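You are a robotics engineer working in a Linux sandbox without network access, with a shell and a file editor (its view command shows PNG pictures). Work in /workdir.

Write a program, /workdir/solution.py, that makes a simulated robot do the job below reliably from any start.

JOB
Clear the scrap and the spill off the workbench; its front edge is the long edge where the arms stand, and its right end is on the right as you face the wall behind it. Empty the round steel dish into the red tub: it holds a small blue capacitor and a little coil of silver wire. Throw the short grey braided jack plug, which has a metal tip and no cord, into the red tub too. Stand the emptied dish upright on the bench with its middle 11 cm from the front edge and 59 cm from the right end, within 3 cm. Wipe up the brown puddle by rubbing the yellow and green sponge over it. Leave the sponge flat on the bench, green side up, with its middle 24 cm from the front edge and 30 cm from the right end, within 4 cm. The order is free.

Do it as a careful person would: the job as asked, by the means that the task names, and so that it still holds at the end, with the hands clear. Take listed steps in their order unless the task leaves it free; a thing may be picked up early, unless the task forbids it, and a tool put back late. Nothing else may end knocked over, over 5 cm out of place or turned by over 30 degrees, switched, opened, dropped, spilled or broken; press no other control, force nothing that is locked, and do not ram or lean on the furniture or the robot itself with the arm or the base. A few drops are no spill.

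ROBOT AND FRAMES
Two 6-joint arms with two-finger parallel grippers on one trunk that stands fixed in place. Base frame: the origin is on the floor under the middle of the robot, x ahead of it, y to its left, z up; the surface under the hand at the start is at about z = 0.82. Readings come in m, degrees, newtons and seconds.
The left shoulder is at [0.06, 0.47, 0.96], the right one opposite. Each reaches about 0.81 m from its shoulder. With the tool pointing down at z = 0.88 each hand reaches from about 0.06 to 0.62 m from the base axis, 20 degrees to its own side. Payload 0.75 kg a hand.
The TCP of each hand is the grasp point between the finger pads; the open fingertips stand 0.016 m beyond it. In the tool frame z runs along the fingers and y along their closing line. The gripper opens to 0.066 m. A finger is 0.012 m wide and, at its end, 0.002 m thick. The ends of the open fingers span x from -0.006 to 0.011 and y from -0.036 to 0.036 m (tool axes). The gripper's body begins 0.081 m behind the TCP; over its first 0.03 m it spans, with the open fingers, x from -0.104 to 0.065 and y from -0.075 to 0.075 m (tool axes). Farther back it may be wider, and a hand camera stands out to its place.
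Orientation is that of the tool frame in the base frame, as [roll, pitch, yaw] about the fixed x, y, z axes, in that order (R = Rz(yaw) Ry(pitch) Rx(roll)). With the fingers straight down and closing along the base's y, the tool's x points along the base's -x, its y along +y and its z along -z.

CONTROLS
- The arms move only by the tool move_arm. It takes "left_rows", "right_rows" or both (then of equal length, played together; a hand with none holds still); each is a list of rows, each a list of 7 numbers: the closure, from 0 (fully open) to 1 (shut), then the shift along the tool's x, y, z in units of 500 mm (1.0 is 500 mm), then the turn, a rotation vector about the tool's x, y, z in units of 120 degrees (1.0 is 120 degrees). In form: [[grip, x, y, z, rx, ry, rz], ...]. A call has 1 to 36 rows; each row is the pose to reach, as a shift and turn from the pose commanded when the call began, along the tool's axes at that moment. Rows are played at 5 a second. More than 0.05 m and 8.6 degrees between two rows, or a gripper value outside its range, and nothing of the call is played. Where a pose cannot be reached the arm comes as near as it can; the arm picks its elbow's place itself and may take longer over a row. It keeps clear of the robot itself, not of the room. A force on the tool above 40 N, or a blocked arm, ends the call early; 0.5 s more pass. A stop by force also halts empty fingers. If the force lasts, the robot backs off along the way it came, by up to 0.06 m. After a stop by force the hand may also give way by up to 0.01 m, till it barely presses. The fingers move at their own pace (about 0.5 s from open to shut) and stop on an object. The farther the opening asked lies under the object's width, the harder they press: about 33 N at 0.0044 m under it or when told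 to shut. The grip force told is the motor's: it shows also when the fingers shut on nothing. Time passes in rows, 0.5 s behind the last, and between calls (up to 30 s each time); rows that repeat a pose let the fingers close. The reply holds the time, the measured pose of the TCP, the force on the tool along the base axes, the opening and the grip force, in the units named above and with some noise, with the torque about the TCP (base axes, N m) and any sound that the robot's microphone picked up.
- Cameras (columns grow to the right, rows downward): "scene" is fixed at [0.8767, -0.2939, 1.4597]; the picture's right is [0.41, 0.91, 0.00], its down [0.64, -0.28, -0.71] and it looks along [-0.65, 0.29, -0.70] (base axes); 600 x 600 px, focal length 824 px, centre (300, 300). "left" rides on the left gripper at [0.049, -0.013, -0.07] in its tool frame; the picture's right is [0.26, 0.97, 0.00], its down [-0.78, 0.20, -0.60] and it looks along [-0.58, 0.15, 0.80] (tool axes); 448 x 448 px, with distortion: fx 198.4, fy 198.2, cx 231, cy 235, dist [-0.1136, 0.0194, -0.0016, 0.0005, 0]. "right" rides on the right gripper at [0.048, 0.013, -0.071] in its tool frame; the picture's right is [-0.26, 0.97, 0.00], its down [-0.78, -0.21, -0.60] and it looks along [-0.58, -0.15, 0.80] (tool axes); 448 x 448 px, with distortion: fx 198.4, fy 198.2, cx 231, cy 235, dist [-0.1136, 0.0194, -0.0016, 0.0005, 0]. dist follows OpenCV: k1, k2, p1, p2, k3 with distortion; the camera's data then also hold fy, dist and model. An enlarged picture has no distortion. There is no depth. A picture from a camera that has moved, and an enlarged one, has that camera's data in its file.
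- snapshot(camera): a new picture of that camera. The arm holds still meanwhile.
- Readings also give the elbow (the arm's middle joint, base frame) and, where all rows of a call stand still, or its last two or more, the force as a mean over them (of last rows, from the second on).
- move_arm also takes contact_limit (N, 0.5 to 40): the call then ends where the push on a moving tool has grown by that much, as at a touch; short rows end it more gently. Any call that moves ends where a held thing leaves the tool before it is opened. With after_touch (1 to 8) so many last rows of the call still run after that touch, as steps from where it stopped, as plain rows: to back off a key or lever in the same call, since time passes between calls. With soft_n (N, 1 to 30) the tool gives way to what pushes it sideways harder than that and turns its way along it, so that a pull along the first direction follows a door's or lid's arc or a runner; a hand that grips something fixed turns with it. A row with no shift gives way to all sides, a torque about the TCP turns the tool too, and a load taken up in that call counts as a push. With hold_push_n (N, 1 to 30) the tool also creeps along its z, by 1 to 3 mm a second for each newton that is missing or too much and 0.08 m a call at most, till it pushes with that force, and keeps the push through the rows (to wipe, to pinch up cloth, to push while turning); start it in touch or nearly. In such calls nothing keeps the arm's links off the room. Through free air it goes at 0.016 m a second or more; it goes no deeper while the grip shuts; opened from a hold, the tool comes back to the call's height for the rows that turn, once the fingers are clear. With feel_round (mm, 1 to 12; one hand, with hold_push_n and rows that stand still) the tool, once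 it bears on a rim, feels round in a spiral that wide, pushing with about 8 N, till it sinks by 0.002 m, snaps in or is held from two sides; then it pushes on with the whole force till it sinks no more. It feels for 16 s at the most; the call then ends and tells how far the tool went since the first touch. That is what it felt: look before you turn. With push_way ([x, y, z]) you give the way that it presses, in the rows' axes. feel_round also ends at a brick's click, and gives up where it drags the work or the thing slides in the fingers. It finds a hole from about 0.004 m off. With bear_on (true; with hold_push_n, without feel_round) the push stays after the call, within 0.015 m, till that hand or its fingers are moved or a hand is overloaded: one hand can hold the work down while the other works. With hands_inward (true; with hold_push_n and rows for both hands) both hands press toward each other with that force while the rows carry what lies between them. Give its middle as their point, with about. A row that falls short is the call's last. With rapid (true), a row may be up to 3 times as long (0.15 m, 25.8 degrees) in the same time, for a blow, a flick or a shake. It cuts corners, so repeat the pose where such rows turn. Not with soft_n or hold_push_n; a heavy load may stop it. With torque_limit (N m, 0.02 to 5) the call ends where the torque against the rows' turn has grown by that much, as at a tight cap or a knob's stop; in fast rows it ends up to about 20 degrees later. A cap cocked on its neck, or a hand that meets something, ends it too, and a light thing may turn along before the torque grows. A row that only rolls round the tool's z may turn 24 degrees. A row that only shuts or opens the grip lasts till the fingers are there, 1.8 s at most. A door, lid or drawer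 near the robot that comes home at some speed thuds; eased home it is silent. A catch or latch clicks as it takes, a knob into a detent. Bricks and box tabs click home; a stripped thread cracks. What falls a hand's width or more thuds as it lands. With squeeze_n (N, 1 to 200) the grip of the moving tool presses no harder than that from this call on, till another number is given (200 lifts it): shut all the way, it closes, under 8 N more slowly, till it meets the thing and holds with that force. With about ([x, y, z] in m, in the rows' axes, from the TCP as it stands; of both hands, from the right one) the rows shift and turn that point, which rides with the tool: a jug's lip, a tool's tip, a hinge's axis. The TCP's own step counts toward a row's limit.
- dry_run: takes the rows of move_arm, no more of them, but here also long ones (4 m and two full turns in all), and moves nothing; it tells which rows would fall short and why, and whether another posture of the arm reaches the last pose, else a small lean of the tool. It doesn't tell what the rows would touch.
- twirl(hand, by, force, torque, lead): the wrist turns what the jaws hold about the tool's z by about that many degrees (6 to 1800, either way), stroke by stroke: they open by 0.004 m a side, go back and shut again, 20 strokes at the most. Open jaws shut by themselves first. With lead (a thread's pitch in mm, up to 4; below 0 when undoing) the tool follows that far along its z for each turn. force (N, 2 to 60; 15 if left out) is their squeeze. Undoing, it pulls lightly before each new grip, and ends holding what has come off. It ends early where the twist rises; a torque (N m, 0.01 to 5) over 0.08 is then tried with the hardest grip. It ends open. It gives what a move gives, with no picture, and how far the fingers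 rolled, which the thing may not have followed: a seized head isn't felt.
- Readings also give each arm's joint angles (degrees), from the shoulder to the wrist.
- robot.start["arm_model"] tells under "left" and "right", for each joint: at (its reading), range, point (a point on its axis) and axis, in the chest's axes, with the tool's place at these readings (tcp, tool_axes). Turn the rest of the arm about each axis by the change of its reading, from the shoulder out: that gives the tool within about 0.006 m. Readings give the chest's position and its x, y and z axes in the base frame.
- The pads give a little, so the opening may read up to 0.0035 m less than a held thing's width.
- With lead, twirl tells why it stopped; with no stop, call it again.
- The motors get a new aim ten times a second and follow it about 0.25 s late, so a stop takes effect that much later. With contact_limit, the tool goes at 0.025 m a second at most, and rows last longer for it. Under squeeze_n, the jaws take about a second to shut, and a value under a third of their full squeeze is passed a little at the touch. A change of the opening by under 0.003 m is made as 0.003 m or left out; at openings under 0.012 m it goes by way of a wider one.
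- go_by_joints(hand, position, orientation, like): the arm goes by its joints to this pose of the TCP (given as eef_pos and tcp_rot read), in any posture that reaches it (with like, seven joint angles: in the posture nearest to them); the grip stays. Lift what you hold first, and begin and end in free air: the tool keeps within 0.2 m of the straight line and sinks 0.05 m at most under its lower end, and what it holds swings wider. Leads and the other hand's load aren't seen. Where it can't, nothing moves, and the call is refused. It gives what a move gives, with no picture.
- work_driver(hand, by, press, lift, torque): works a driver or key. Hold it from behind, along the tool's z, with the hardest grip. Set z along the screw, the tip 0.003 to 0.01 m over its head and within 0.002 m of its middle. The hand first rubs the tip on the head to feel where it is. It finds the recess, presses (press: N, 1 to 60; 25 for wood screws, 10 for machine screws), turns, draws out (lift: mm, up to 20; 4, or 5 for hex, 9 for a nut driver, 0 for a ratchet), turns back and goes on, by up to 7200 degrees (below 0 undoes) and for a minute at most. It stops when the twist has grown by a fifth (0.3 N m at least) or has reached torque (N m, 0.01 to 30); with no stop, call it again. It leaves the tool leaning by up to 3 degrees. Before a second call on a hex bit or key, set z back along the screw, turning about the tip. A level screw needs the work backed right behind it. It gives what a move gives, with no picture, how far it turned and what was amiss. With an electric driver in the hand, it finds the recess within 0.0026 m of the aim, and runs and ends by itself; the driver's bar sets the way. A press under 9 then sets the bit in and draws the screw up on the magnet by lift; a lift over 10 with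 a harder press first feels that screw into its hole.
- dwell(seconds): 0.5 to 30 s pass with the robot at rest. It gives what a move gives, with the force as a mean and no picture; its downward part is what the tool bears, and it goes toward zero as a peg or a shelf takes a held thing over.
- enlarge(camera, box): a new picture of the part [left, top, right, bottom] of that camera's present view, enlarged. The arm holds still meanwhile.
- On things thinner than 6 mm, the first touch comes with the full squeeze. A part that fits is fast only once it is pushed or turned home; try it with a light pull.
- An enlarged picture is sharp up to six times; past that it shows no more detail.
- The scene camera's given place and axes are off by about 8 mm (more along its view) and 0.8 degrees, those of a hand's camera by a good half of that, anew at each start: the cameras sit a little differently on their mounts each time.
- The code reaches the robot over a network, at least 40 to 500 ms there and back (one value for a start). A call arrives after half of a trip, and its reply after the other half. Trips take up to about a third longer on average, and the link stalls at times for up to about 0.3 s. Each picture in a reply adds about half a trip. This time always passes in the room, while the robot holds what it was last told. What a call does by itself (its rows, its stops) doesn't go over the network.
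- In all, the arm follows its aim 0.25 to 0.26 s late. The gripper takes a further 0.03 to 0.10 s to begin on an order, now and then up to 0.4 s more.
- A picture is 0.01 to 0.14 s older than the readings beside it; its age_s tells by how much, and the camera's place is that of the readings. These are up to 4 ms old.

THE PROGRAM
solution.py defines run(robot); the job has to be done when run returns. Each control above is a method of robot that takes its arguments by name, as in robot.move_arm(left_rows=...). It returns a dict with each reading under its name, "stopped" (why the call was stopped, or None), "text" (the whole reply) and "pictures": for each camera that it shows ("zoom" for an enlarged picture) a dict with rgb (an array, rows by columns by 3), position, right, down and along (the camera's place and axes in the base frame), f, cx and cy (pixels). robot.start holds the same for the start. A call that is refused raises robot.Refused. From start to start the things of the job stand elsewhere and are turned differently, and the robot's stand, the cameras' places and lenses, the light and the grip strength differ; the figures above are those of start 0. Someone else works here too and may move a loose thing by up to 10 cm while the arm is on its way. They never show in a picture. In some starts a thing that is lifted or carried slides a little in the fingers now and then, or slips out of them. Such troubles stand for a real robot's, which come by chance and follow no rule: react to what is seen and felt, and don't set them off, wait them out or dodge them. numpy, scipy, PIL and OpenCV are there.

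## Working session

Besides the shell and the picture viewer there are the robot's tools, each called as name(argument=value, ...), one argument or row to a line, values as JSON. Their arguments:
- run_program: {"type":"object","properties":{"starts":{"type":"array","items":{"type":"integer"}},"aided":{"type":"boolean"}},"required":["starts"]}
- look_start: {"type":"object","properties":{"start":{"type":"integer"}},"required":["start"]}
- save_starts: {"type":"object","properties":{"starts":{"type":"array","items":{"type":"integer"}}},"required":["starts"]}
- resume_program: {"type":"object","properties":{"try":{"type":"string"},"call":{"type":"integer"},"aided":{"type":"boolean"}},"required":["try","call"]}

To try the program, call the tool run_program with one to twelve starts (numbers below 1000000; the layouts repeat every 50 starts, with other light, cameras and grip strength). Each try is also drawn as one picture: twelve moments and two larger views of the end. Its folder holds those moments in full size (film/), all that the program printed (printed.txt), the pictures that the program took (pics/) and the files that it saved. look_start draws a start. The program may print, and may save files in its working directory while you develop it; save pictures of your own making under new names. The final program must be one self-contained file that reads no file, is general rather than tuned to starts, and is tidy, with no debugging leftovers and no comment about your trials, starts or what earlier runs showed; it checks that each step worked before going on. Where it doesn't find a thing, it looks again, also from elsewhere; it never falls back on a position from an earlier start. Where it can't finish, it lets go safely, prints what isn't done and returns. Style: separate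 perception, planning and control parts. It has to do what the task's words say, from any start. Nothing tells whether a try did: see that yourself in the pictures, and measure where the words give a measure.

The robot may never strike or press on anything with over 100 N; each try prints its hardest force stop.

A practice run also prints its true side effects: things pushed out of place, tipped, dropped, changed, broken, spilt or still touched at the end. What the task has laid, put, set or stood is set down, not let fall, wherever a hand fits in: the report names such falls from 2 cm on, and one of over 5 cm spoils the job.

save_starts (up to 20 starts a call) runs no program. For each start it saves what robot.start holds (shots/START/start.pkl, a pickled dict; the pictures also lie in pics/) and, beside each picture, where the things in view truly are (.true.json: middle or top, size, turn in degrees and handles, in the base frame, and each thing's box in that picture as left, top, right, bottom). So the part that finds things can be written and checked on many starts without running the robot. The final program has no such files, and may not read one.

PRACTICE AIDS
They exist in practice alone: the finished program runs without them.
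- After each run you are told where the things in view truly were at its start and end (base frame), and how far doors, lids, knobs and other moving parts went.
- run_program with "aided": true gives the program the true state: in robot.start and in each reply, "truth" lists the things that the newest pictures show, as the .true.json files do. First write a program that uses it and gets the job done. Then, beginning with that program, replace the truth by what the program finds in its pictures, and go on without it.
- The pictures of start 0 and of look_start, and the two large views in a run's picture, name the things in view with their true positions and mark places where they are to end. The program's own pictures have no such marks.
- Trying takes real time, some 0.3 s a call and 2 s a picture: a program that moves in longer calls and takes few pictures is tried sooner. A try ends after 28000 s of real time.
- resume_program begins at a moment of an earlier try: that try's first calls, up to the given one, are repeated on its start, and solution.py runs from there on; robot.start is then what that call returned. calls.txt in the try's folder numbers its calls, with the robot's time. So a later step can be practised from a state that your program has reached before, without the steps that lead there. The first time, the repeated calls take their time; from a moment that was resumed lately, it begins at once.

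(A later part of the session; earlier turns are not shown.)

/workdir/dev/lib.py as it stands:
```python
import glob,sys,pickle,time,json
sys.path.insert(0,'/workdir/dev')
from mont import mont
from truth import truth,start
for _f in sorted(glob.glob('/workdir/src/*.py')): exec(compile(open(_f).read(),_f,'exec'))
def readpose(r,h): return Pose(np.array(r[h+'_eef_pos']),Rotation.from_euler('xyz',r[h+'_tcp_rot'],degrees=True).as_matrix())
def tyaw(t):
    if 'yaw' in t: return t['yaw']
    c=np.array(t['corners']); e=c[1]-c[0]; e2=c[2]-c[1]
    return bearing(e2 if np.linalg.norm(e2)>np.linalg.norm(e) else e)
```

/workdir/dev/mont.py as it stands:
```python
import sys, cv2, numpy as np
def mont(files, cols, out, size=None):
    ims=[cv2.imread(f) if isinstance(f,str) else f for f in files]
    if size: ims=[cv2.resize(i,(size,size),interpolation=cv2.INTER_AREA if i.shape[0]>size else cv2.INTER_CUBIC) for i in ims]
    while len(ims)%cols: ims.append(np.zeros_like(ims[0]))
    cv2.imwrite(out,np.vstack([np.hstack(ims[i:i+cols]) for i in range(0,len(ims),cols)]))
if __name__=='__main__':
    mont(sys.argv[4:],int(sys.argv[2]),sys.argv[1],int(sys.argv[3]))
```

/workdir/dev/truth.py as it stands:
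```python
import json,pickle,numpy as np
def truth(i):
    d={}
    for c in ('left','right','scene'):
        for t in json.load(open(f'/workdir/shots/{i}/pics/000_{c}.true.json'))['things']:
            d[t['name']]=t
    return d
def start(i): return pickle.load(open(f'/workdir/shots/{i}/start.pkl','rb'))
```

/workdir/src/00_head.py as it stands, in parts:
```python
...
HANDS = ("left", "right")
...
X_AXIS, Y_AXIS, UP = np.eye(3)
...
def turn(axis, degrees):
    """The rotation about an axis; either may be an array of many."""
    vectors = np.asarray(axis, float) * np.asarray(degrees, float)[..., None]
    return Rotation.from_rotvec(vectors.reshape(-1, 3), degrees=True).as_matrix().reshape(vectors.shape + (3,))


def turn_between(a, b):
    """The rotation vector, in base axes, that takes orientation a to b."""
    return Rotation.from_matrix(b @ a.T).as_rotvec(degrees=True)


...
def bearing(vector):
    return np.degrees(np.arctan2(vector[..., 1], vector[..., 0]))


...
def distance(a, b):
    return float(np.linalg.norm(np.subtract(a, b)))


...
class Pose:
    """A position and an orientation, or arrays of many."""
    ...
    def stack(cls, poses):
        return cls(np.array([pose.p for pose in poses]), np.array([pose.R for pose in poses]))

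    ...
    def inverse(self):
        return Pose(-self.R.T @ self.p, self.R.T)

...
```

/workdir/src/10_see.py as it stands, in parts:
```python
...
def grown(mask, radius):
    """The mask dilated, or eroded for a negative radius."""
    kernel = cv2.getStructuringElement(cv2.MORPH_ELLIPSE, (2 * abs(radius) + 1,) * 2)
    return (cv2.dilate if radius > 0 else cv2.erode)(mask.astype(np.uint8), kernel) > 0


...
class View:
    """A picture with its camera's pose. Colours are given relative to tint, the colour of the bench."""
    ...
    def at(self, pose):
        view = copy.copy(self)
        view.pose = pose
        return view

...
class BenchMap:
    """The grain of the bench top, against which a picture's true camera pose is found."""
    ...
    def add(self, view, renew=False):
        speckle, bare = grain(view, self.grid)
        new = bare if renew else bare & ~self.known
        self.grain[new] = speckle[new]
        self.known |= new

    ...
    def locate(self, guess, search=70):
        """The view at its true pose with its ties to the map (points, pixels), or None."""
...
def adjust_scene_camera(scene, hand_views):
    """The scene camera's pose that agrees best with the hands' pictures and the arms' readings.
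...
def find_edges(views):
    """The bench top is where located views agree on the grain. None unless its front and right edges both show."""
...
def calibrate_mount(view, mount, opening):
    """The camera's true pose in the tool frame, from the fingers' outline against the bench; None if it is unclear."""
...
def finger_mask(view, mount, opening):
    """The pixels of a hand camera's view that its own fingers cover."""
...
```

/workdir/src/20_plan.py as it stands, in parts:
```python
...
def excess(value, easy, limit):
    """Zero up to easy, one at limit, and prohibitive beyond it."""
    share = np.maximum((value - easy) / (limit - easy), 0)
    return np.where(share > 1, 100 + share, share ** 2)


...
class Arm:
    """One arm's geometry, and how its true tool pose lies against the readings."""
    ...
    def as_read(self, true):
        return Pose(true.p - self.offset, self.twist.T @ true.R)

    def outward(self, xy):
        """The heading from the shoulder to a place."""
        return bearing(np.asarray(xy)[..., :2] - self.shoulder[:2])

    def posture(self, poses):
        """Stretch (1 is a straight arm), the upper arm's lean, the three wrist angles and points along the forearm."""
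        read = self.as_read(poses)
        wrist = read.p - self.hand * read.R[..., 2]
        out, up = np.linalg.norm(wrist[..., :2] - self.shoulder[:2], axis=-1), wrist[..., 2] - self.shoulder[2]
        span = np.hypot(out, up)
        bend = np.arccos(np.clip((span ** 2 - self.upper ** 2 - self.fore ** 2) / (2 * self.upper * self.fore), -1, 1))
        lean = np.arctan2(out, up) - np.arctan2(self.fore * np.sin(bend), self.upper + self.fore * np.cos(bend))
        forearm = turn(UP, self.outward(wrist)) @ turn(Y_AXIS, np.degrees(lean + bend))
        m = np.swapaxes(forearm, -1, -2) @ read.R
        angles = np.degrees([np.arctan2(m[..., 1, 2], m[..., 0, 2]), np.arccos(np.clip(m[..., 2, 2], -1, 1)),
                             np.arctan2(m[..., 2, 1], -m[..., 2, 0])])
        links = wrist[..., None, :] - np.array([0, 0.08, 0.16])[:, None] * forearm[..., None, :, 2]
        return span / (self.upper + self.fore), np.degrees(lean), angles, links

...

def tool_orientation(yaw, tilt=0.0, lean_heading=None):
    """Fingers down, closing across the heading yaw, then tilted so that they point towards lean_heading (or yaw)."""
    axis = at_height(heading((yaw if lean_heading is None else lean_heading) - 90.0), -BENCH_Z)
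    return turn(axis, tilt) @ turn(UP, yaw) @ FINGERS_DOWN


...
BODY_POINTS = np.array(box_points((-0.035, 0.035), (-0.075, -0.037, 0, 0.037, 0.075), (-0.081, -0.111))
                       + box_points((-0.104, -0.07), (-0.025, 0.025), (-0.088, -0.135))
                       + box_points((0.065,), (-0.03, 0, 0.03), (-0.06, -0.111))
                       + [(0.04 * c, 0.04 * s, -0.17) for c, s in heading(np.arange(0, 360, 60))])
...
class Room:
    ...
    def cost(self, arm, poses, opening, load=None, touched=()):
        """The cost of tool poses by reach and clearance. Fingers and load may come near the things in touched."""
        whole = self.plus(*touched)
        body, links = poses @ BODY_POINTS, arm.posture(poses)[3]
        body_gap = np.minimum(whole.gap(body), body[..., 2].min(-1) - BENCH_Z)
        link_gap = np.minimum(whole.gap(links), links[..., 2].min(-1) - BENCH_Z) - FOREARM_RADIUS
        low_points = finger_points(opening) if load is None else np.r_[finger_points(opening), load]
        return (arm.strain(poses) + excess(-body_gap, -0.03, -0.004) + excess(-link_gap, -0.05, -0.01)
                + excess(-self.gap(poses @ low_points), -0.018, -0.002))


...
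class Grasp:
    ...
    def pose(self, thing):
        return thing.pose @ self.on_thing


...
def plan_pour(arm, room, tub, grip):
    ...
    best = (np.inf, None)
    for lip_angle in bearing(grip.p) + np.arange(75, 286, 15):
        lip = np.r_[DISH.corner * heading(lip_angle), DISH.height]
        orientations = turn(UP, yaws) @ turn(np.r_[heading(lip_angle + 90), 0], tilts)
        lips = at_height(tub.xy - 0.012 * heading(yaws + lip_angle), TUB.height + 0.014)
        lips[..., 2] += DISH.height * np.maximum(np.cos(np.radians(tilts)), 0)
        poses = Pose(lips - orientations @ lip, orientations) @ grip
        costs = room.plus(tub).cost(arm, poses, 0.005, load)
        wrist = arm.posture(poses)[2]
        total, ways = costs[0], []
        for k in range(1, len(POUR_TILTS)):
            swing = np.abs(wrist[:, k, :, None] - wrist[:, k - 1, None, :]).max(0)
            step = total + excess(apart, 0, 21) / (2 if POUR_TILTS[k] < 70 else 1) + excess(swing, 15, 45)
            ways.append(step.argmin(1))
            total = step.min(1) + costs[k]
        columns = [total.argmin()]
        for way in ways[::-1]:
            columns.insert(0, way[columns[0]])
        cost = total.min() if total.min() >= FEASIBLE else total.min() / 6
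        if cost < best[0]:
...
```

```bash
cd /workdir/dev; cat > an2.py <<'E'
from lib import *
np.set_printoptions(precision=2,suppress=True,linewidth=170,sign=' ')
log,model=pickle.load(open(sys.argv[1],'rb'))
def jac(m,q):
    R=np.eye(3); t=np.zeros(3); ax=[];pt=[]
    for j in (0,1,3,4,5,6):
        a=np.array(m['axis'][j]); p=np.array(m['point'][j]); ax.append(R@a); pt.append(R@p+t)
        Rj=turn(a,q[j]-m['at'][j]); t=t+R@(p-Rj@p); R=R@Rj
    tcp=R@np.array(m['tcp'])+t
    return np.array([np.r_[np.cross(a,tcp-p)*np.pi/180,a] for a,p in zip(ax,pt)]).T
t0=0
for k,(tag,h,p,R,r) in enumerate(log):
    rd=readpose(r,h); e=np.r_[rd.p-p,turn_between(R,rd.R)]
    dq=np.linalg.solve(jac(model[h],r[h+'_joint angles']),e)
    if tag!='wait': t0=r['time_s']
    last=k+1==len(log) or log[k+1][0]!='wait'
    if h==sys.argv[2] and (len(sys.argv)>3 and k<int(sys.argv[3]) or tag!='wait' or last): print('%-14s %5.1f'%(tag,r['time_s']-t0),e[:3]*1000,'dq',dq,r[h+'_force'])
E
python an2.py ../runs/006_start0/log.pkl left 60
```

```text
start            0.0 [ 0.  0.  0.] dq [-0.  0.  0.  0.  0. -0.] [0.1, 0.3, -0.4]
wait             1.6 [-0.3 -0.2 -0.1] dq [ 0.01  0.05 -0.05  0.09  0.05 -0.08] [1.2, -2.2, 2.6]
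wait             6.3 [-0.3 -0.2 -0.1] dq [-0.01 -0.03  0.07  0.14 -0.07 -0.09] [1.6, -1.4, 1.4]
wait            16.9 [ 0.2  0.  -0.1] dq [-0.08 -0.01  0.04  0.14 -0.07 -0.06] [0.6, 0.1, 0.2]
base             0.0 [ 1.  -3.3 -4.8] dq [ 0.1   1.57 -1.18  0.43  0.91  0.08] [14.5, -11.2, 1.2]
wait             1.1 [ 1.2 -2.8 -5.1] dq [-0.01  1.53 -1.07  0.51  0.78 -0.06] [11.7, -8.6, -0.8]
wait             2.3 [ 1.2 -2.5 -5.1] dq [-0.02  1.45 -0.96  0.45  0.67 -0.05] [10.3, -8.7, -1.0]
wait             3.9 [ 1.1 -2.4 -4.9] dq [-0.02  1.41 -0.95  0.45  0.69 -0.06] [10.1, -7.4, 0.1]
wait             6.6 [ 1.  -2.2 -4.7] dq [-0.04  1.36 -0.92  0.45  0.72 -0.07] [8.4, -6.4, -2.0]
wait            11.2 [ 0.8 -1.9 -4.2] dq [-0.1   1.24 -0.85  0.54  0.71 -0.06] [6.9, -5.1, -2.1]
wait            19.9 [ 0.8 -1.6 -3.3] dq [-0.15  1.07 -0.8   0.56  0.69 -0.11] [5.1, -3.7, -3.0]
step 0 0.003     0.0 [-1.9 -0.9 -3.3] dq [ 0.02  0.55 -0.08  0.5   0.41 -0.03] [-4.7, 0.0, -5.2]
wait             1.2 [-1.6 -1.  -3. ] dq [ 0.01  0.59 -0.19  0.5   0.49 -0.04] [-2.9, 1.0, -4.7]
wait             2.3 [-1.2 -1.2 -2.8] dq [-0.    0.65 -0.32  0.5   0.56 -0.05] [-3.4, 0.9, -4.6]
wait             4.0 [-0.9 -1.2 -2.5] dq [-0.04  0.59 -0.3   0.53  0.45  0.01] [-1.4, -0.3, -3.9]
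wait             6.6 [-0.7 -1.1 -1.8] dq [-0.04  0.52 -0.35  0.47  0.49  0.03] [-1.2, 0.1, -2.8]
step 0 -0.003    0.0 [ 1.4 -0.7 -2.8] dq [-0.28  0.99 -0.78  0.5   0.68 -0.22] [12.8, -7.2, 2.8]
wait             1.1 [ 1.1 -0.6 -3.1] dq [-0.26  0.95 -0.67  0.5   0.61 -0.21] [12.0, -6.8, 2.8]
wait             2.3 [ 0.9 -0.5 -3.1] dq [-0.26  0.91 -0.62  0.5   0.59 -0.2 ] [10.8, -7.0, 0.7]
wait             3.9 [ 0.8 -0.3 -3.4] dq [-0.27  0.89 -0.53  0.5   0.52 -0.32] [9.9, -6.9, 0.6]
wait             6.5 [ 0.5 -0.2 -3.4] dq [-0.26  0.84 -0.46  0.5   0.5  -0.31] [8.5, -5.2, 1.2]
step 0 0.008     0.0 [-3.   0.5  0.6] dq [-0.09 -0.38  0.4   0.55  0.23 -0.04] [-10.7, 6.8, -6.1]
wait             1.1 [-2.3  0.4  0.9] dq [-0.1  -0.33  0.27  0.49  0.22 -0.04] [-10.3, 6.4, -5.7]
wait             2.3 [-2.   0.3  1.2] dq [-0.16 -0.33  0.21  0.58  0.23 -0.12] [-9.7, 6.3, -4.1]
wait             3.9 [-1.8  0.3  1.6] dq [-0.14 -0.37  0.19  0.52  0.21 -0.09] [-7.6, 5.0, -3.5]
wait             6.5 [-1.5  0.2  1.9] dq [-0.16 -0.33  0.08  0.52  0.28 -0.1 ] [-6.3, 3.5, -2.1]
step 0 -0.008    0.0 [ 1.4  0.5 -3.2] dq [-0.46  0.86 -0.52  0.58  0.5  -0.53] [13.3, -7.9, 2.3]
wait             1.1 [ 0.3  0.5 -4.2] dq [-0.36  0.84 -0.3   0.55  0.43 -0.42] [12.5, -7.6, 1.5]
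wait             2.3 [ 0.1  0.5 -4.2] dq [-0.34  0.81 -0.25  0.55  0.41 -0.41] [11.4, -7.9, 1.2]
wait             3.9 [ 0.1  0.3 -4.3] dq [-0.33  0.75 -0.15  0.58  0.23 -0.41] [10.9, -7.7, -0.2]
wait             6.5 [-0.2  0.4 -4.3] dq [-0.32  0.7  -0.08  0.58  0.21 -0.4 ] [8.7, -5.8, 0.2]
step 0 0.03      0.0 [-5.2  0.   1.9] dq [ 0.1  -1.13  1.23  0.62 -0.47  0.03] [-13.7, 7.7, -3.4]
wait             1.1 [-4.7 -0.1  2.3] dq [ 0.07 -1.07  1.06  0.62 -0.36  0.01] [-14.8, 6.7, -3.8]
wait             2.2 [-4.5 -0.2  2.4] dq [ 0.07 -1.03  0.99  0.61 -0.33  0.01] [-12.7, 6.6, -3.2]
wait             3.9 [-4.2 -0.2  2.6] dq [ 0.05 -1.    0.9   0.61 -0.28 -0.02] [-10.0, 5.8, -1.6]
wait             6.5 [-3.6 -0.4  2.7] dq [ 0.03 -0.89  0.73  0.61 -0.21 -0.04] [-9.2, 4.7, -1.7]
wait            11.1 [-3.2 -0.5  2.8] dq [ 0.01 -0.82  0.62  0.61 -0.17  0.04] [-6.3, 3.5, -1.3]
wait            19.8 [-2.8 -0.1  2.5] dq [-0.07 -0.78  0.62  0.62 -0.21 -0.03] [-5.3, 2.0, 0.2]
step 0 -0.03     0.0 [-1.7 -1.4 -7.8] dq [-0.02  1.06  0.13  0.68 -0.06 -0.24] [14.0, -9.1, 1.0]
wait             1.2 [-2.4 -1.5 -8. ] dq [ 0.05  0.98  0.28  0.69 -0.13 -0.17] [14.6, -9.3, 0.3]
wait             2.3 [-2.5 -1.4 -8. ] dq [ 0.04  0.96  0.32  0.69 -0.14 -0.18] [14.3, -8.2, -0.2]
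wait             4.0 [-2.8 -1.4 -8. ] dq [ 0.07  0.91  0.38  0.69 -0.16 -0.15] [12.4, -8.3, 0.0]
wait             6.7 [-3.1 -1.3 -7.9] dq [ 0.08  0.85  0.45  0.69 -0.17 -0.14] [10.5, -7.0, -0.9]
wait            11.3 [-3.4 -1.3 -7.5] dq [ 0.13  0.73  0.53  0.63 -0.21 -0.07] [8.5, -5.2, -1.8]
wait            20.1 [-3.5 -1.3 -6.5] dq [ 0.13  0.57  0.55  0.65 -0.21 -0.18] [6.4, -3.6, -1.6]
step 1 0.003     0.0 [-3.2 -3.4 -6.6] dq [ 0.36  0.83  0.21  0.66 -0.14  0.25] [10.7, -8.7, -0.5]
wait             1.1 [-3.3 -3.2 -6.5] dq [ 0.34  0.79  0.25  0.66 -0.13  0.23] [11.0, -8.0, -1.0]
wait             2.2 [-3.4 -3.  -6.5] dq [ 0.33  0.75  0.29  0.66 -0.14  0.22] [9.9, -8.4, -1.0]
wait             3.9 [-3.5 -2.9 -6.4] dq [ 0.32  0.72  0.32  0.66 -0.14  0.21] [9.7, -6.7, -1.5]
wait             6.5 [-3.6 -2.7 -6.1] dq [ 0.31  0.67  0.33  0.66 -0.09  0.2 ] [7.9, -6.7, -1.7]
step 1 -0.003    0.0 [-3.6  0.3 -6. ] dq [-0.06  0.36  0.73  0.65 -0.18 -0.16] [1.0, -1.2, -2.6]
wait             1.1 [-3.5  0.2 -5.8] dq [-0.07  0.28  0.79  0.68 -0.31 -0.18] [3.1, 0.0, -3.3]
wait             2.3 [-3.4  0.  -5.6] dq [-0.05  0.31  0.72  0.68 -0.26 -0.17] [0.6, -0.4, -3.6]
wait             3.9 [-3.3 -0.2 -5.3] dq [-0.03  0.33  0.64  0.68 -0.19 -0.15] [1.5, 0.1, -4.2]
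wait             6.5 [-3.3 -0.1 -4.8] dq [-0.06  0.2   0.71  0.71 -0.27 -0.18] [1.7, -0.5, -1.4]
step 1 0.008     0.0 [-0.3 -2.5 -6. ] dq [ 0.    1.04 -0.2   0.67 -0.07 -0.11] [12.9, -9.9, 2.0]
wait             6.6 [-1.  -1.8 -6.2] dq [-0.03  0.88  0.07  0.67 -0.17 -0.04] [8.0, -6.9, -0.1]
step 1 -0.008    0.0 [-2.5  1.7 -4.3] dq [-0.35  0.11  0.73  0.7  -0.2  -0.47] [-6.9, 4.7, -7.2]
wait             6.5 [-1.9  0.5 -2.8] dq [-0.23  0.09  0.45  0.67 -0.12 -0.44] [-1.3, 1.6, -3.4]
step 1 0.03      0.0 [ 1.  -1.7 -5.6] dq [-0.18  1.29 -0.57  0.64  0.31 -0.28] [13.9, -9.1, 0.6]
wait            19.8 [ 0.  -0.3 -4. ] dq [-0.35  0.79 -0.23  0.76  0.29 -0.39] [5.2, -3.6, -2.0]
step 1 -0.03     0.0 [-1.7  2.8  1.7] dq [-0.58 -0.85  0.81  0.76 -0.31 -0.7 ] [-12.7, 8.7, -4.2]
wait            20.0 [-0.4  0.4  2.8] dq [-0.36 -0.53  0.16  0.7  -0.07 -0.56] [-4.0, 2.5, 0.1]
step 2 0.003     0.0 [-1.1  0.8 -0.3] dq [-0.35 -0.28  0.44  0.7  -0.24 -0.55] [-9.5, 6.1, -4.6]
wait             6.6 [-0.3  0.4  0.5] dq [-0.38 -0.25  0.25  0.72 -0.21 -0.59] [-4.9, 3.3, -1.8]
step 2 -0.003    0.0 [ 0.1  0.2  3.5] dq [-0.37 -0.47 -0.05  0.69  0.09 -0.57] [1.9, -1.5, 4.1]
wait             6.8 [-0.1  0.4  2.5] dq [-0.37 -0.38  0.02  0.67  0.06 -0.56] [-1.1, 0.3, 3.6]
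step 2 0.008     0.0 [-1.2  1.4 -3.4] dq [-0.42  0.03  0.64  0.69 -0.39 -0.62] [-9.0, 6.1, -6.1]
wait             6.6 [-0.3  0.5 -2. ] dq [-0.39  0.09  0.28  0.72 -0.23 -0.6 ] [-3.6, 4.0, -3.0]
step 2 -0.008    0.0 [ 1.  -0.7  3.9] dq [-0.31 -0.32 -0.34  0.64  0.13 -0.49] [4.1, -3.3, 6.2]
wait             6.6 [ 0.2  0.   2.4] dq [-0.34 -0.29 -0.08  0.67  0.07 -0.54] [2.2, -0.5, 3.0]
step 2 0.03      0.0 [ -1.3   0.7 -11.5] dq [-0.32  1.11  0.79  0.69 -0.55 -0.5 ] [-2.0, 0.4, -9.5]
wait            20.0 [ 0.3  0.2 -6.4] dq [-0.42  0.75  0.26  0.74 -0.29 -0.59] [3.1, -1.9, -1.5]
step 2 -0.03     0.0 [ 1.3 -0.1  5.4] dq [-0.44 -0.59 -0.27  0.69  0.06 -0.53] [3.2, -0.6, 6.7]
wait            19.8 [-0.6  0.   1.2] dq [-0.32 -0.38  0.28  0.76 -0.26 -0.55] [-2.0, 1.1, 1.1]
turn 0 1         0.0 [-1.3  0.3  1.3] dq [-0.32 -0.59  0.49  0.78 -0.39 -0.3 ] [-11.7, 10.7, -4.5]
wait            11.2 [-0.1 -0.7  2.4] dq [-0.23 -0.38 -0.01  0.64 -0.12 -0.3 ] [-5.3, 4.6, -0.3]
turn 0 -1        0.0 [ 0.7 -0.7 -7.7] dq [-0.1   1.2  -0.09  0.27 -0.19 -0.29] [15.2, -11.4, 0.6]
wait            11.2 [-0.1  0.3 -7.3] dq [-0.17  0.87  0.28  0.3  -0.38 -0.27] [7.7, -5.5, -1.8]
turn 1 1         0.0 [-3.4  1.1  1. ] dq [ 0.03 -1.06  1.25  0.21 -0.79 -0.22] [-13.8, 8.1, -3.8]
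wait            11.2 [-2.   0.8  1.9] dq [-0.22 -0.85  0.81  0.55 -0.51 -0.51] [-5.7, 3.2, 0.6]
turn 1 -1        0.0 [ 0.2  0.1 -7. ] dq [-0.45  1.21 -0.23  0.86  0.28 -0.82] [15.1, -9.3, 1.9]
wait            11.4 [-1.   0.2 -6.9] dq [-0.36  0.88  0.2   0.84 -0.05 -0.72] [8.7, -3.9, -2.2]
turn 2 1         0.0 [-1.   0.3 -6.8] dq [-0.21  0.86  0.2   0.52 -0.03 -0.47] [5.9, -3.9, -1.8]
wait            11.3 [-0.9  0.  -5.7] dq [-0.19  0.66  0.25  0.54 -0.17 -0.36] [4.1, -3.6, -1.4]
turn 2 -1        0.0 [-1.  -0.1 -5.6] dq [-0.2   0.7   0.17  0.59 -0.05 -0.08] [4.7, -4.0, -0.7]
wait            11.3 [-1.3 -0.2 -4.6] dq [-0.19  0.44  0.34  0.65 -0.23 -0.09] [4.6, -2.6, -0.4]
far              0.0 [-0.5  2.2  2.7] dq [-0.38 -0.72  0.8   0.61 -0.26 -0.25] [-22.3, 16.5, -7.8]
wait            19.8 [ 0.5  0.   2.1] dq [-0.28 -0.11 -0.19  0.69  0.06 -0.24] [-6.6, 5.4, -0.9]
far              0.0 [ 4.9 -1.7 -6.5] dq [-0.61  1.18 -0.36  0.41 -0.38 -0.52] [11.1, -14.5, 4.2]
wait            19.8 [ 2.4 -0.1 -5.2] dq [-0.44  0.68  0.09  0.35 -0.24 -0.45] [5.0, -6.5, 0.0]
far              0.0 [ 0.7 -1.5  2.2] dq [-0.42  0.43 -0.83  0.95  0.99 -0.76] [12.2, -4.3, 2.1]
wait            19.9 [-0.8  0.3  1.4] dq [-0.86  0.02 -0.29  1.12  0.72 -1.07] [5.6, -2.1, -2.1]
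```

```bash
cd /workdir; python - <<'E'
p='src/20_plan.py'; s=open(p).read()
old=s[s.index('    def posture(self, poses):'):s.index('def tool_orientation')]
new='''    def joints(self, read):
        """The angles at waist, shoulder and elbow and the wrist's swivel, bend and roll for poses as read."""
        wrist = read.p - self.hand * read.R[..., 2]
        out, up = np.linalg.norm(wrist[..., :2] - self.shoulder[:2], axis=-1), wrist[..., 2] - self.shoulder[2]
        elbow = np.arccos(np.clip((out ** 2 + up ** 2 - self.upper ** 2 - self.fore ** 2) / (2 * self.upper * self.fore), -1, 1))
        lean = np.arctan2(out, up) - np.arctan2(self.fore * np.sin(elbow), self.upper + self.fore * np.cos(elbow))
        waist = self.outward(wrist)
        m = np.swapaxes(turn(UP, waist) @ turn(Y_AXIS, np.degrees(lean + elbow)), -1, -2) @ read.R
        rest = [lean, elbow, np.arctan2(m[..., 1, 2], m[..., 0, 2]), np.arccos(np.clip(m[..., 2, 2], -1, 1)),
                np.arctan2(m[..., 2, 1], -m[..., 2, 0])]
        return np.stack([waist, *np.degrees(rest)], -1)

    def forearm(self, joints):
        """The forearm's pose at the wrist, its z pointing away from the elbow."""
        waist, lean, elbow = np.moveaxis(joints[..., :3], -1, 0)
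        upper, fore = (turn(UP, waist) @ turn(Y_AXIS, angle) for angle in (lean, lean + elbow))
        return Pose(self.shoulder + self.upper * upper[..., 2] + self.fore * fore[..., 2], fore)

    def tool(self, joints):
        swivel, bend, roll = np.moveaxis(joints[..., 3:], -1, 0)
        forearm = self.forearm(joints)
        orientation = forearm.R @ turn(UP, swivel) @ turn(Y_AXIS, bend) @ turn(UP, roll)
        return Pose(forearm.p + self.hand * orientation[..., 2], orientation)

    def links(self, poses):
        """Points along the forearm."""
        return self.forearm(self.joints(self.as_read(poses))) @ np.outer([0, -0.08, -0.16], UP)

    def strain(self, poses):
        """The cost of poses by how near they bring the joints to their ends."""
        _, lean, elbow, swivel, bend, roll = np.moveaxis(self.joints(self.as_read(poses)), -1, 0)
        return (excess(-elbow, -52, -20) + excess(elbow, 130, 145) + excess(lean, 62, 77)
                + excess(-bend, -38, -16) + excess(bend, 105, 121)
                + excess(np.abs(swivel), 90, 160) + excess(np.abs(roll), 90, 165))


'''
s=s.replace(old,new).replace("body, links = poses @ BODY_POINTS, arm.posture(poses)[3]","body, links = poses @ BODY_POINTS, arm.links(poses)")
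s=s.replace("wrist = arm.posture(poses)[2]","wrist = arm.joints(arm.as_read(poses))[..., 3:]").replace("swing = np.abs(wrist[:, k, :, None] - wrist[:, k - 1, None, :]).max(0)","swing = np.abs(wrist[k, :, None] - wrist[k - 1, None, :]).max(-1)")
open(p,'w').write(s)
E
cd dev; cat > an2.py <<'E'
from lib import *
np.set_printoptions(precision=2,suppress=True,linewidth=170,sign=' ')
for f in ('../runs/006_start0/log.pkl','../runs/006_start1/log.pkl'):
  log,model=pickle.load(open(f,'rb'))
  for H in HANDS:
    arm=Arm(model[H],np.array([0,0,0.96])); prev=None; rows=[]
    for k,(tag,h,p,R,r) in enumerate(log):
        if h!=H: continue
        rd=readpose(r,h); q=arm.joints(rd); lag=arm.joints(Pose(p,R))-q
        assert distance(arm.tool(q).p,rd.p)<1e-6 and np.abs(arm.tool(q).R-rd.R).max()<1e-6
        if tag!='wait' and prev is not None: rows.append((q-prev,lag))
        prev=q
    m,l=np.array(rows).transpose(1,0,2)
    print(f[-14:-8],H)
    for j in range(6):
        a,b=l[m[:,j]>0.4,j],l[m[:,j]<-0.4,j]
        print('  ',j,'half play %.2f centre %.2f'%((np.median(a)-np.median(b))/2,(np.median(a)+np.median(b))/2),' +',a[:12],' -',b[:12])
E
python an2.py
```

```text
start0 left
   0 half play 0.17 centre -0.21  + [ 0.11 -0.09  0.1   0.   -0.18 -0.11  0.03 -0.43]  - [-0.02 -0.35 -0.57 -0.31 -0.46 -0.38 -0.62]
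   1 half play 1.02 centre -0.16  + [ 1.13  0.86  0.59  1.06  0.74]  - [-1.56 -1.04 -1.28 -1.18 -1.19 -1.17 -0.43]
   2 half play 0.57 centre -0.24  + [ 1.17  0.52 -0.15  0.55  0.33  0.27  0.07  0.22  0.33  0.84]  - [-0.4  -1.24 -0.74 -0.82 -0.64 -0.83 -0.49 -1.26 -0.82]
   3 half play 0.28 centre 0.55  + [ 0.78  0.88]  - [ 0.27  0.21  0.96]
   4 half play 0.28 centre 0.15  + [ 0.48  0.4   0.55  0.4   0.79  0.27]  - [-0.9   0.06 -0.3  -0.13 -0.05  0.2  -0.27  0.4  -0.99]
   5 half play 0.15 centre -0.31  + [ 0.08  0.03 -0.1  -0.28 -0.29 -0.22 -0.08 -0.78]  - [-0.23 -0.46 -0.7  -0.3  -0.82 -0.47 -0.25 -0.52]
start0 right
   0 half play 0.18 centre 0.04  + [ 0.22  0.16  0.25  0.22  0.27  0.15]  - [-0.25  0.01 -0.09 -0.39 -0.12 -0.17 -0.11 -0.15]
   1 half play 1.23 centre -0.54  + [ 0.52  0.72  0.57  0.76  0.82  0.68]  - [-2.15 -1.96 -1.49 -2.17 -1.58 -0.77]
   2 half play 0.65 centre -0.09  + [-0.19  0.18  1.05  0.77  0.37  0.6   0.16  1.04  0.52  0.66]  - [-1.13 -0.23 -0.88 -0.86 -0.57 -0.74 -0.4  -0.54 -0.73 -0.93 -1.38]
   3 half play 0.23 centre -0.19  + [-0.01  0.08]  - [-0.29 -0.55]
   4 half play 0.44 centre -0.12  + [ 0.63  0.24  0.27  0.19  0.09  0.38  0.6   0.69]  - [-0.69 -0.16 -0.6  -0.11 -0.52 -0.69 -0.26 -0.66  0.26 -0.73]
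   5 half play 0.22 centre 0.03  + [ 0.21  0.25  0.16  0.25  0.68  0.25]  - [-0.16 -0.19 -0.19 -0.5  -0.04 -0.34 -0.36 -0.22  0.03]
start1 left
   0 half play 0.21 centre -0.22  + [ 0.05 -0.1  -0.02  0.03 -0.13  0.11 -0.   -0.15]  - [-0.43 -0.35 -0.53 -0.24 -0.52 -0.27 -0.54]
   1 half play 1.04 centre -0.23  + [ 0.76  0.73  0.99  0.92  0.81]  - [-0.46 -1.47 -1.46 -1.27 -1.58 -0.82 -0.75]
   2 half play 0.53 centre -0.09  + [ 0.64  0.31  0.44  0.16  0.49  0.21  0.48  0.45  0.76  0.05  0.08]  - [-0.77 -0.72 -0.49 -0.53 -0.68 -0.57 -0.57 -0.83]
   3 half play 0.24 centre 0.61  + [ 0.63  1.05]  - [ 0.02  0.37  0.86]
   4 half play 0.24 centre 0.16  + [ 0.45  0.31  0.38  0.5   0.59  0.34  0.4 ]  - [-0.38 -0.08 -0.03  0.   -0.28 -0.26 -0.68  0.25  0.07]
   5 half play 0.20 centre -0.32  + [-0.03 -0.12 -0.04 -0.02 -0.19  0.   -0.24 -0.3  -0.68]  - [-0.5  -0.4  -0.58 -0.16 -0.73 -0.54 -0.23 -0.54]
start1 right
   0 half play 0.17 centre -0.01  + [ 0.06  0.02  0.12  0.17  0.15  0.23  0.26  0.19]  - [-0.18 -0.05 -0.2  -0.17 -0.25 -0.09 -0.03 -0.25]
   1 half play 1.21 centre -0.43  + [ 0.81  0.82  0.57  0.73  0.78  0.91  0.49]  - [-1.02 -1.1  -1.96 -1.71 -1.81 -1.86 -1.58 -0.92]
   2 half play 0.73 centre -0.10  + [ 0.4   0.58  1.    0.65  0.65  0.36  0.48  0.8   0.67  0.63  0.49]  - [-1.14 -0.82 -0.87 -0.38 -0.37 -0.84 -0.59 -0.55 -0.87 -1.18 -0.69]
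   3 half play 0.34 centre -0.18  + [ 0.32 -0.01]  - [-0.49 -0.54]
   4 half play 0.32 centre 0.01  + [ 0.58  0.36  0.01  0.12  0.34  0.27  0.33  0.49  0.74  0.28]  - [-0.08 -0.18 -0.53 -0.44 -0.31 -0.28 -0.66 -0.4   0.17 -0.32]
   5 half play 0.21 centre 0.04  + [ 0.29  0.17  0.21  0.19  0.11  0.34  0.67  0.29]  - [-0.08 -0.23 -0.27 -0.22 -0.28 -0.14 -0.17  0.05 -0.03]
```

```bash
cd /workdir/dev; cat mont.py truth.py; cat > t4.py <<'E'
from lib import *
np.set_printoptions(precision=1,suppress=True,linewidth=170)
ims=[]
for i in (1,3,4):
    log=pickle.load(open('../runs/005_start%d/log.pkl'%i,'rb')); s=log[0][2]; T=truth(i)
    off=np.array(T['steel dish']['centre'][:2])-[0.48,-0.13]
    scene=View([r for t,_,r in log if t=='clear'][0]['pictures']['scene'])
    M=BenchMap(); M.add(scene); M.add(View(s['pictures']['scene'],scene.tint))
    hv=[]; tint={}; mounts={}
    for tag,mv,r in log[1:]:
        h=list(r['pictures'])[0]
        if h not in HANDS or tag not in('high','end','end2','pose 0 0','pose 90 0','half','narrow'): continue
        t0=time.time(); v=View(r['pictures'][h],tint.get(h)); tint[h]=v.tint; rd=readpose(mv,h); mount=rd.inverse()@v.pose
        m=calibrate_mount(v,mount,mv[h+'_width']); t1=time.time()
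        if m is not None: mounts.setdefault(h,m)
        v.fingers=finger_mask(v,mounts.get(h,mount),mv[h+'_width'])
        L=M.locate(v)
        print(i,h,tag,None if m is None else (m.p-mount.p)*1000,'%.1fs'%(t1-t0),None if L is None else (len(L.ties[0]),((L.pose@mounts.get(h,mount).inverse()).p-rd.p)*1000,turn_between(v.pose.R,L.pose.R)),'%.1fs'%(time.time()-t1))
        if L is not None and tag in('high','end','end2','pose 0 0'): hv.append((v.at(rd@mounts.get(h,mount)),rd.p,L))
        if i==1 and tag in('high','end','end2','narrow','half'):
            im=v.rgb[...,::-1].copy(); im[v.fingers&~grown(v.fingers,-1)]=(0,0,255); ims.append(im)
    t0=time.time(); P=adjust_scene_camera(scene,hv); print('adj',(P.p-scene.pose.p)*1000,turn_between(scene.pose.R,P.R),time.time()-t0)
    for v in (scene,scene.at(P)):
        print([ (f(v).xy-T[n]['centre'][:2])*1000 for f,n in((find_tub,'red battery recycling tub'),(find_sponge,'sponge'),(find_dish,'steel dish')) if f(v)])
    t0=time.time(); E=find_edges([scene]+[L for _,_,L in hv]); print('edges',None if E is None else ((E.corner-off-[0.24,-0.54])*1000,bearing(E.inward)),time.time()-t0)
mont(ims[:6],3,'m1.png')
E
python t4.py
```

```text
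import sys, cv2, numpy as np
def mont(files, cols, out, size=None):
    ims=[cv2.imread(f) if isinstance(f,str) else f for f in files]
    if size: ims=[cv2.resize(i,(size,size),interpolation=cv2.INTER_AREA if i.shape[0]>size else cv2.INTER_CUBIC) for i in ims]
    while len(ims)%cols: ims.append(np.zeros_like(ims[0]))
    cv2.imwrite(out,np.vstack([np.hstack(ims[i:i+cols]) for i in range(0,len(ims),cols)]))
if __name__=='__main__':
    mont(sys.argv[4:],int(sys.argv[2]),sys.argv[1],int(sys.argv[3]))
import json,pickle,numpy as np
def truth(i):
    d={}
    for c in ('left','right','scene'):
        for t in json.load(open(f'/workdir/shots/{i}/pics/000_{c}.true.json'))['things']:
            d[t['name']]=t
    return d
def start(i): return pickle.load(open(f'/workdir/shots/{i}/start.pkl','rb'))
1 left high [-2.3 -3.6 -0.7] 0.2s (70, array([-11.2, -13.1,   3.5]), array([ 0.2, -1.7, -1.7])) 1.4s
1 left pose 0 0 [-2.2 -3.5 -0.4] 0.2s (63, array([-11.7, -14.4,   0.7]), array([-0.6, -2. , -2. ])) 1.4s
1 left pose 90 0 [-2.6 -2.6 -0.3] 0.2s (64, array([ -7.6, -17.2,   0.8]), array([-0.9, -2.1, -1.9])) 1.8s
1 left half [-2.2 -3.3 -0.4] 0.2s (76, array([-11. , -13.5,  -0.5]), array([-0.6, -1.6, -2.1])) 1.1s
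1 left narrow [ 0.4 -4.8 -6.8] 0.2s (75, array([-11.1, -13.3,  -0.6]), array([-0.7, -1.8, -2.2])) 1.1s
1 right end [-2.1  3.4 -0.4] 0.2s (25, array([-7.5, -9.1, -2.3]), array([ 0.7, -1.3, -4.7])) 1.7s
1 right end2 [-2.4  3.5 -0.6] 0.2s (46, array([-6.2, -6.5,  1.6]), array([ 1. ,  0.2, -4.9])) 2.3s
1 right pose 0 0 [-2.4  3.5 -0.4] 0.2s (68, array([-7.7, -6.2,  0.6]), array([ 1.3,  0.2, -4.5])) 2.0s
1 right pose 90 0 [ 1.7  8.2 -7.1] 0.2s (67, array([ -5. , -10.1,   0.4]), array([ 1.4,  0.1, -4.4])) 2.0s
1 right half [-2.2  3.9 -0.3] 0.2s (73, array([-11.1,  -9.5,   1.9]), array([ 2.2,  1.3, -4.3])) 1.1s
1 right narrow [ 1.   5.3 -6.2] 0.2s (75, array([-11. ,  -9.4,   2.2]), array([ 2.1,  1.3, -4.4])) 1.1s
adj [ 0.9  7.5 -5.8] [-0.3 -0.7 -0. ] 1.444671392440796
[array([-5. , -8.1]), array([ -4.2, -10.2]), array([-3. , -7.7])]
[array([ 2.6, -0.3]), array([ 4.4, -0. ]), array([4.3, 0.6])]
edges (array([-10.7, -18.9]), np.float64(-0.31296571073578344)) 7.406281471252441
3 left high [-1.1 -2.3  2.7] 0.2s (69, array([-15.6,  -7.5,  -4.2]), array([-1.7, -2.1,  0.6])) 1.9s
3 left pose 0 0 [-0.8 -1.7  2.6] 0.2s (72, array([-17.9,  -6.4,  -4.8]), array([-2.3, -1.9,  0.6])) 1.6s
3 left pose 90 0 [-1.2 -2.6  2.9] 0.2s (65, array([-15.6,  -7.8,  -4.1]), array([-2.7, -1.6,  0.7])) 1.6s
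3 left half [-0.2 -2.3  2.3] 0.2s (71, array([-17.7,  -3.9,  -4.5]), array([-2.1, -1.8,  0.7])) 1.1s
3 left narrow [ 3.5 -3.3 -5.5] 0.2s (75, array([-18.2,  -4. ,  -4.2]), array([-2.1, -1.9,  0.6])) 1.1s
3 right end [-0.9  5.8 -1. ] 0.2s (62, array([-18.9,   4.9,  -0.6]), array([-0. ,  0.3, -1. ])) 1.3s
3 right end2 [-0.9  5.3 -0.5] 0.2s (63, array([-16.6,   5.6,  -1.2]), array([-0.5,  0.5, -1. ])) 1.9s
3 right pose 0 0 [-1.1  5.9 -0.7] 0.2s (70, array([-15.7,   2.7,  -2.5]), array([-0.5,  0.3, -1. ])) 2.1s
3 right pose 90 0 [ 1.2  9.2 -6.6] 0.2s (68, array([-13.4,  -0.1,  -2.4]), array([-0.2,  0.1, -0.9])) 2.0s
3 right half [-1.2  5.8 -0.6] 0.2s (72, array([-12.1,  -0.6,  -3.5]), array([-0.2, -0.1, -1. ])) 1.0s
3 right narrow [ 2.   7.9 -8.2] 0.2s (75, array([-11.9,  -0.6,  -3.7]), array([-0.2, -0.2, -1. ])) 1.1s
adj [14.9 -3.6 15.1] [ 0.6 -0.5  0.2] 1.1712627410888672
[array([-12.9,   1.9]), array([-13.7,   4.4]), array([-13.2,   3.4])]
[array([3.1, 6. ]), array([2.7, 4.5]), array([4.1, 4.4])]
edges (array([-28.4,   7. ]), np.float64(-1.8581120179412485)) 7.234205722808838
4 left high [ 0.9 -3.3  0.7] 0.2s (69, array([-12.5,   1.8,  -1.8]), array([-0.5, -0.8, -2.8])) 2.0s
4 left pose 0 0 [ 1.1 -3.1  0.7] 0.2s (71, array([-14. ,   1.8,  -1.9]), array([-0.8, -0.7, -2.8])) 2.0s
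4 left pose 90 0 [ 1.1 -1.9  0.5] 0.2s (69, array([-11.2,  -0.3,  -1.8]), array([-1.5, -0.4, -2.8])) 1.6s
4 left half [ 0.3 -3.6  0.5] 0.2s (73, array([-13.9,   3.8,  -2. ]), array([-0.8, -0.8, -2.7])) 1.0s
4 left narrow [ 2.7 -4.5 -3.6] 0.2s (69, array([-14.2,   3.7,  -1.7]), array([-0.8, -0.9, -2.8])) 1.0s
4 right end [-0.7 -4.7  1.8] 0.2s (14, array([-17.2,   4.7,  -5.4]), array([-4. , -3.2, -1.1])) 1.7s
4 right end2 [-0.6 -5.1  2.1] 0.2s (52, array([-13.9,  13.1,  -3. ]), array([-2.9, -4.1, -0.5])) 1.9s
4 right pose 0 0 [-0.5 -4.8  1.6] 0.2s (75, array([-15.4,  13.4,  -3.8]), array([-2.1, -4.5, -1.5])) 1.8s
4 right pose 90 0 [ -8.5 -11.4 -12. ] 0.2s (71, array([-13.3,  10.8,  -2.7]), array([-1.8, -4.4, -1.3])) 1.7s
4 right half [-0.5 -4.5  2.1] 0.2s (74, array([-16.7,  15.2,  -1.5]), array([-0.1, -4.3, -0.2])) 1.0s
4 right narrow [-1.  -4.3  2.4] 0.2s (82, array([-16.7,  14.9,  -1.5]), array([-0. , -4.3, -0.2])) 1.0s
adj [3.7 1.4 5.1] [-0.3 -0.6  0.3] 1.0727121829986572
[array([-10.4,   2.4]), array([-13.4,   7.3]), array([-13.8,   5.5])]
[array([ 2.4, -1.6]), array([ 1.1, -0.3]), array([ 0.2, -0.5])]
edges (array([-25.7,   1.8]), np.float64(-1.6213780221953873)) 6.276467561721802
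```

View /workdir/dev/m1.png

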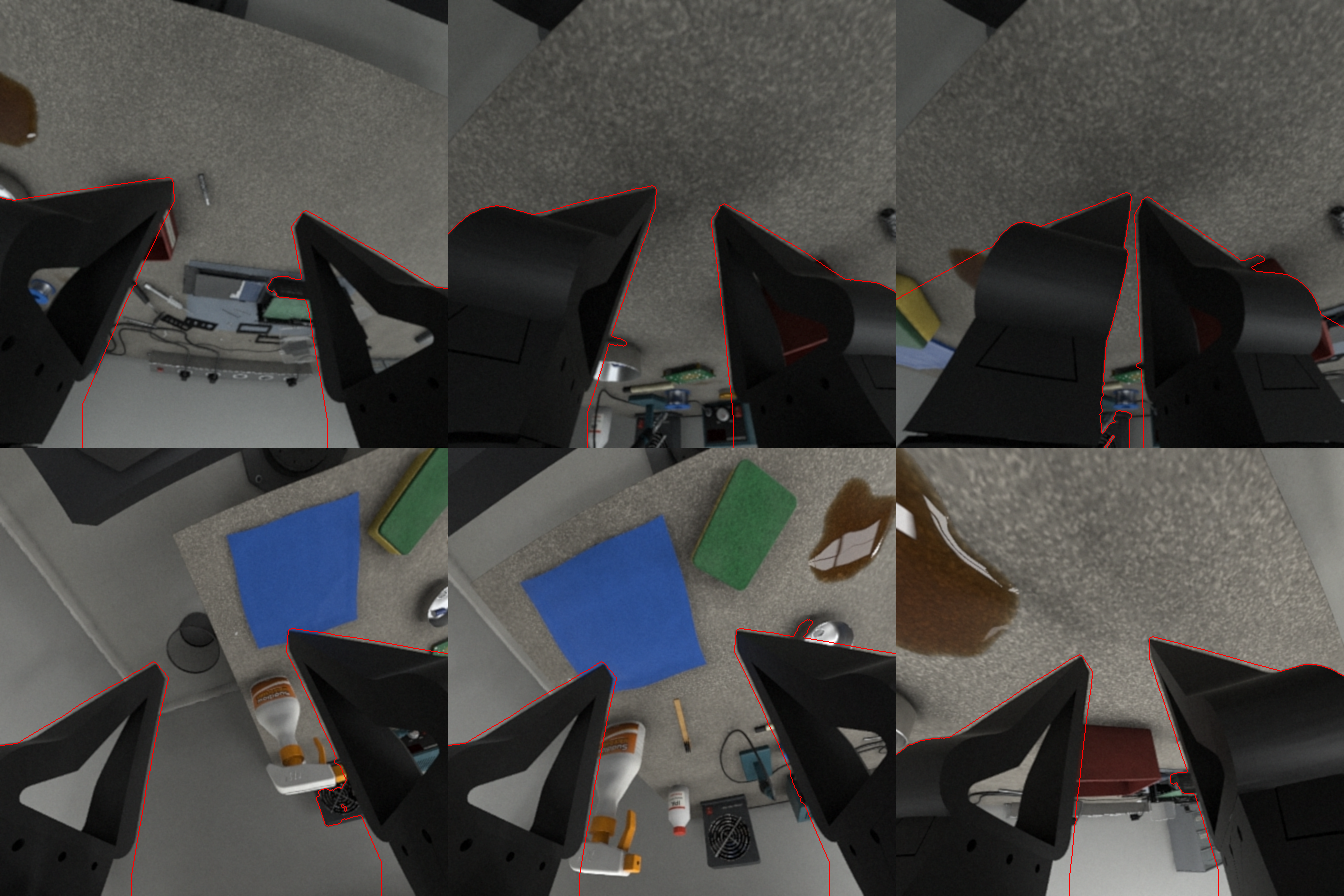

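```bash
cd /workdir; python - <<'E'
import pickle,numpy as np
log=pickle.load(open('runs/005_start1/log.pkl','rb'))
for t,_,r in log[:3]+[l for l in log if l[0].startswith('half')][:2]:
    for c,p in r['pictures'].items(): print(t,c,{k:(np.round(v,4).tolist() if k!='rgb' and not isinstance(v,str) else '') for k,v in p.items()})
E
sed -n 1,12p runs/005_start1/calls.txt | cut -c1-200; grep -h stopped runs/005_start1/printed.txt | cut -c150-500
```

```text
start scene {'position': [0.5215, 0.5921, 1.386], 'right': [-0.9578, 0.2875, 0.0], 'down': [0.1735, 0.5779, -0.7975], 'along': [-0.2293, -0.7638, -0.6033], 'f': 727.8, 'cx': 300.0, 'cy': 300.0, 'age_s': 0.029, 'rgb': ''}
start right {'position': [0.2692, -0.1445, 1.1319], 'right': [0.2534, 0.9673, -0.0097], 'down': [0.781, -0.1987, 0.592], 'along': [0.5708, -0.1576, -0.8059], 'f': 198.4, 'cx': 231.0, 'cy': 235.0, 'fy': 198.2, 'dist': [-0.1136, 0.0194, -0.0016, 0.0005, 0.0], 'model': '', 'age_s': 0.021, 'rgb': ''}
start left {'position': [0.2287, 0.0769, 1.1778], 'right': [-0.2559, 0.9666, 0.0137], 'down': [0.779, 0.1979, 0.5951], 'along': [0.5725, 0.163, -0.8036], 'f': 198.4, 'cx': 231.0, 'cy': 235.0, 'fy': 198.2, 'dist': [-0.1136, 0.0194, -0.0016, 0.0005, 0.0], 'model': '', 'age_s': 0.031, 'rgb': ''}
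open zoom left zoom {'position': [0.2287, 0.0769, 1.1778], 'right': [-0.2559, 0.9666, 0.0137], 'down': [0.779, 0.1979, 0.5951], 'along': [0.5725, 0.163, -0.8036], 'f': 333.9, 'cx': 226.4, 'cy': 192.5, 'age_s': 0.044, 'rgb': ''}
open zoom right zoom {'position': [0.2692, -0.1445, 1.1319], 'right': [0.2534, 0.9673, -0.0097], 'down': [0.781, -0.1986, 0.592], 'along': [0.5708, -0.1576, -0.8059], 'f': 333.9, 'cx': 226.4, 'cy': 192.5, 'age_s': 0.026, 'rgb': ''}
half left {'position': [0.2876, 0.1228, 0.9236], 'right': [0.42, 0.9075, 0.007], 'down': [0.7305, -0.3426, 0.5907], 'along': [0.5384, -0.243, -0.8069], 'f': 198.4, 'cx': 231.0, 'cy': 235.0, 'fy': 198.2, 'dist': [-0.1136, 0.0194, -0.0016, 0.0005, 0.0], 'model': '', 'age_s': 0.036, 'rgb': ''}
half zoom left zoom {'position': [0.2877, 0.1228, 0.9236], 'right': [0.42, 0.9075, 0.007], 'down': [0.7305, -0.3426, 0.5908], 'along': [0.5385, -0.2431, -0.8068], 'f': 528.2, 'cx': 227.0, 'cy': 295.3, 'age_s': 0.032, 'rgb': ''}
1 0.2 s enlarge
2 0.4 s enlarge
3 3.0 s move_arm
4 3.1 s snapshot
5 5.3 s move_arm
6 5.4 s snapshot
7 7.8 s move_arm
8 7.9 s snapshot
9 10.7 s move_arm
10 10.8 s snapshot
11 15.8 s move_arm
12 15.9 s snapshot
e on the tool changed by as much as was asked; the commanded pose now lies on the row's line, as far along as the tool got
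 on the tool changed by as much as was asked; the commanded pose now lies on the row's line, as far along as the tool got
force on the tool changed by as much as was asked; the commanded pose now lies on the row's line, as far along as the tool got
```

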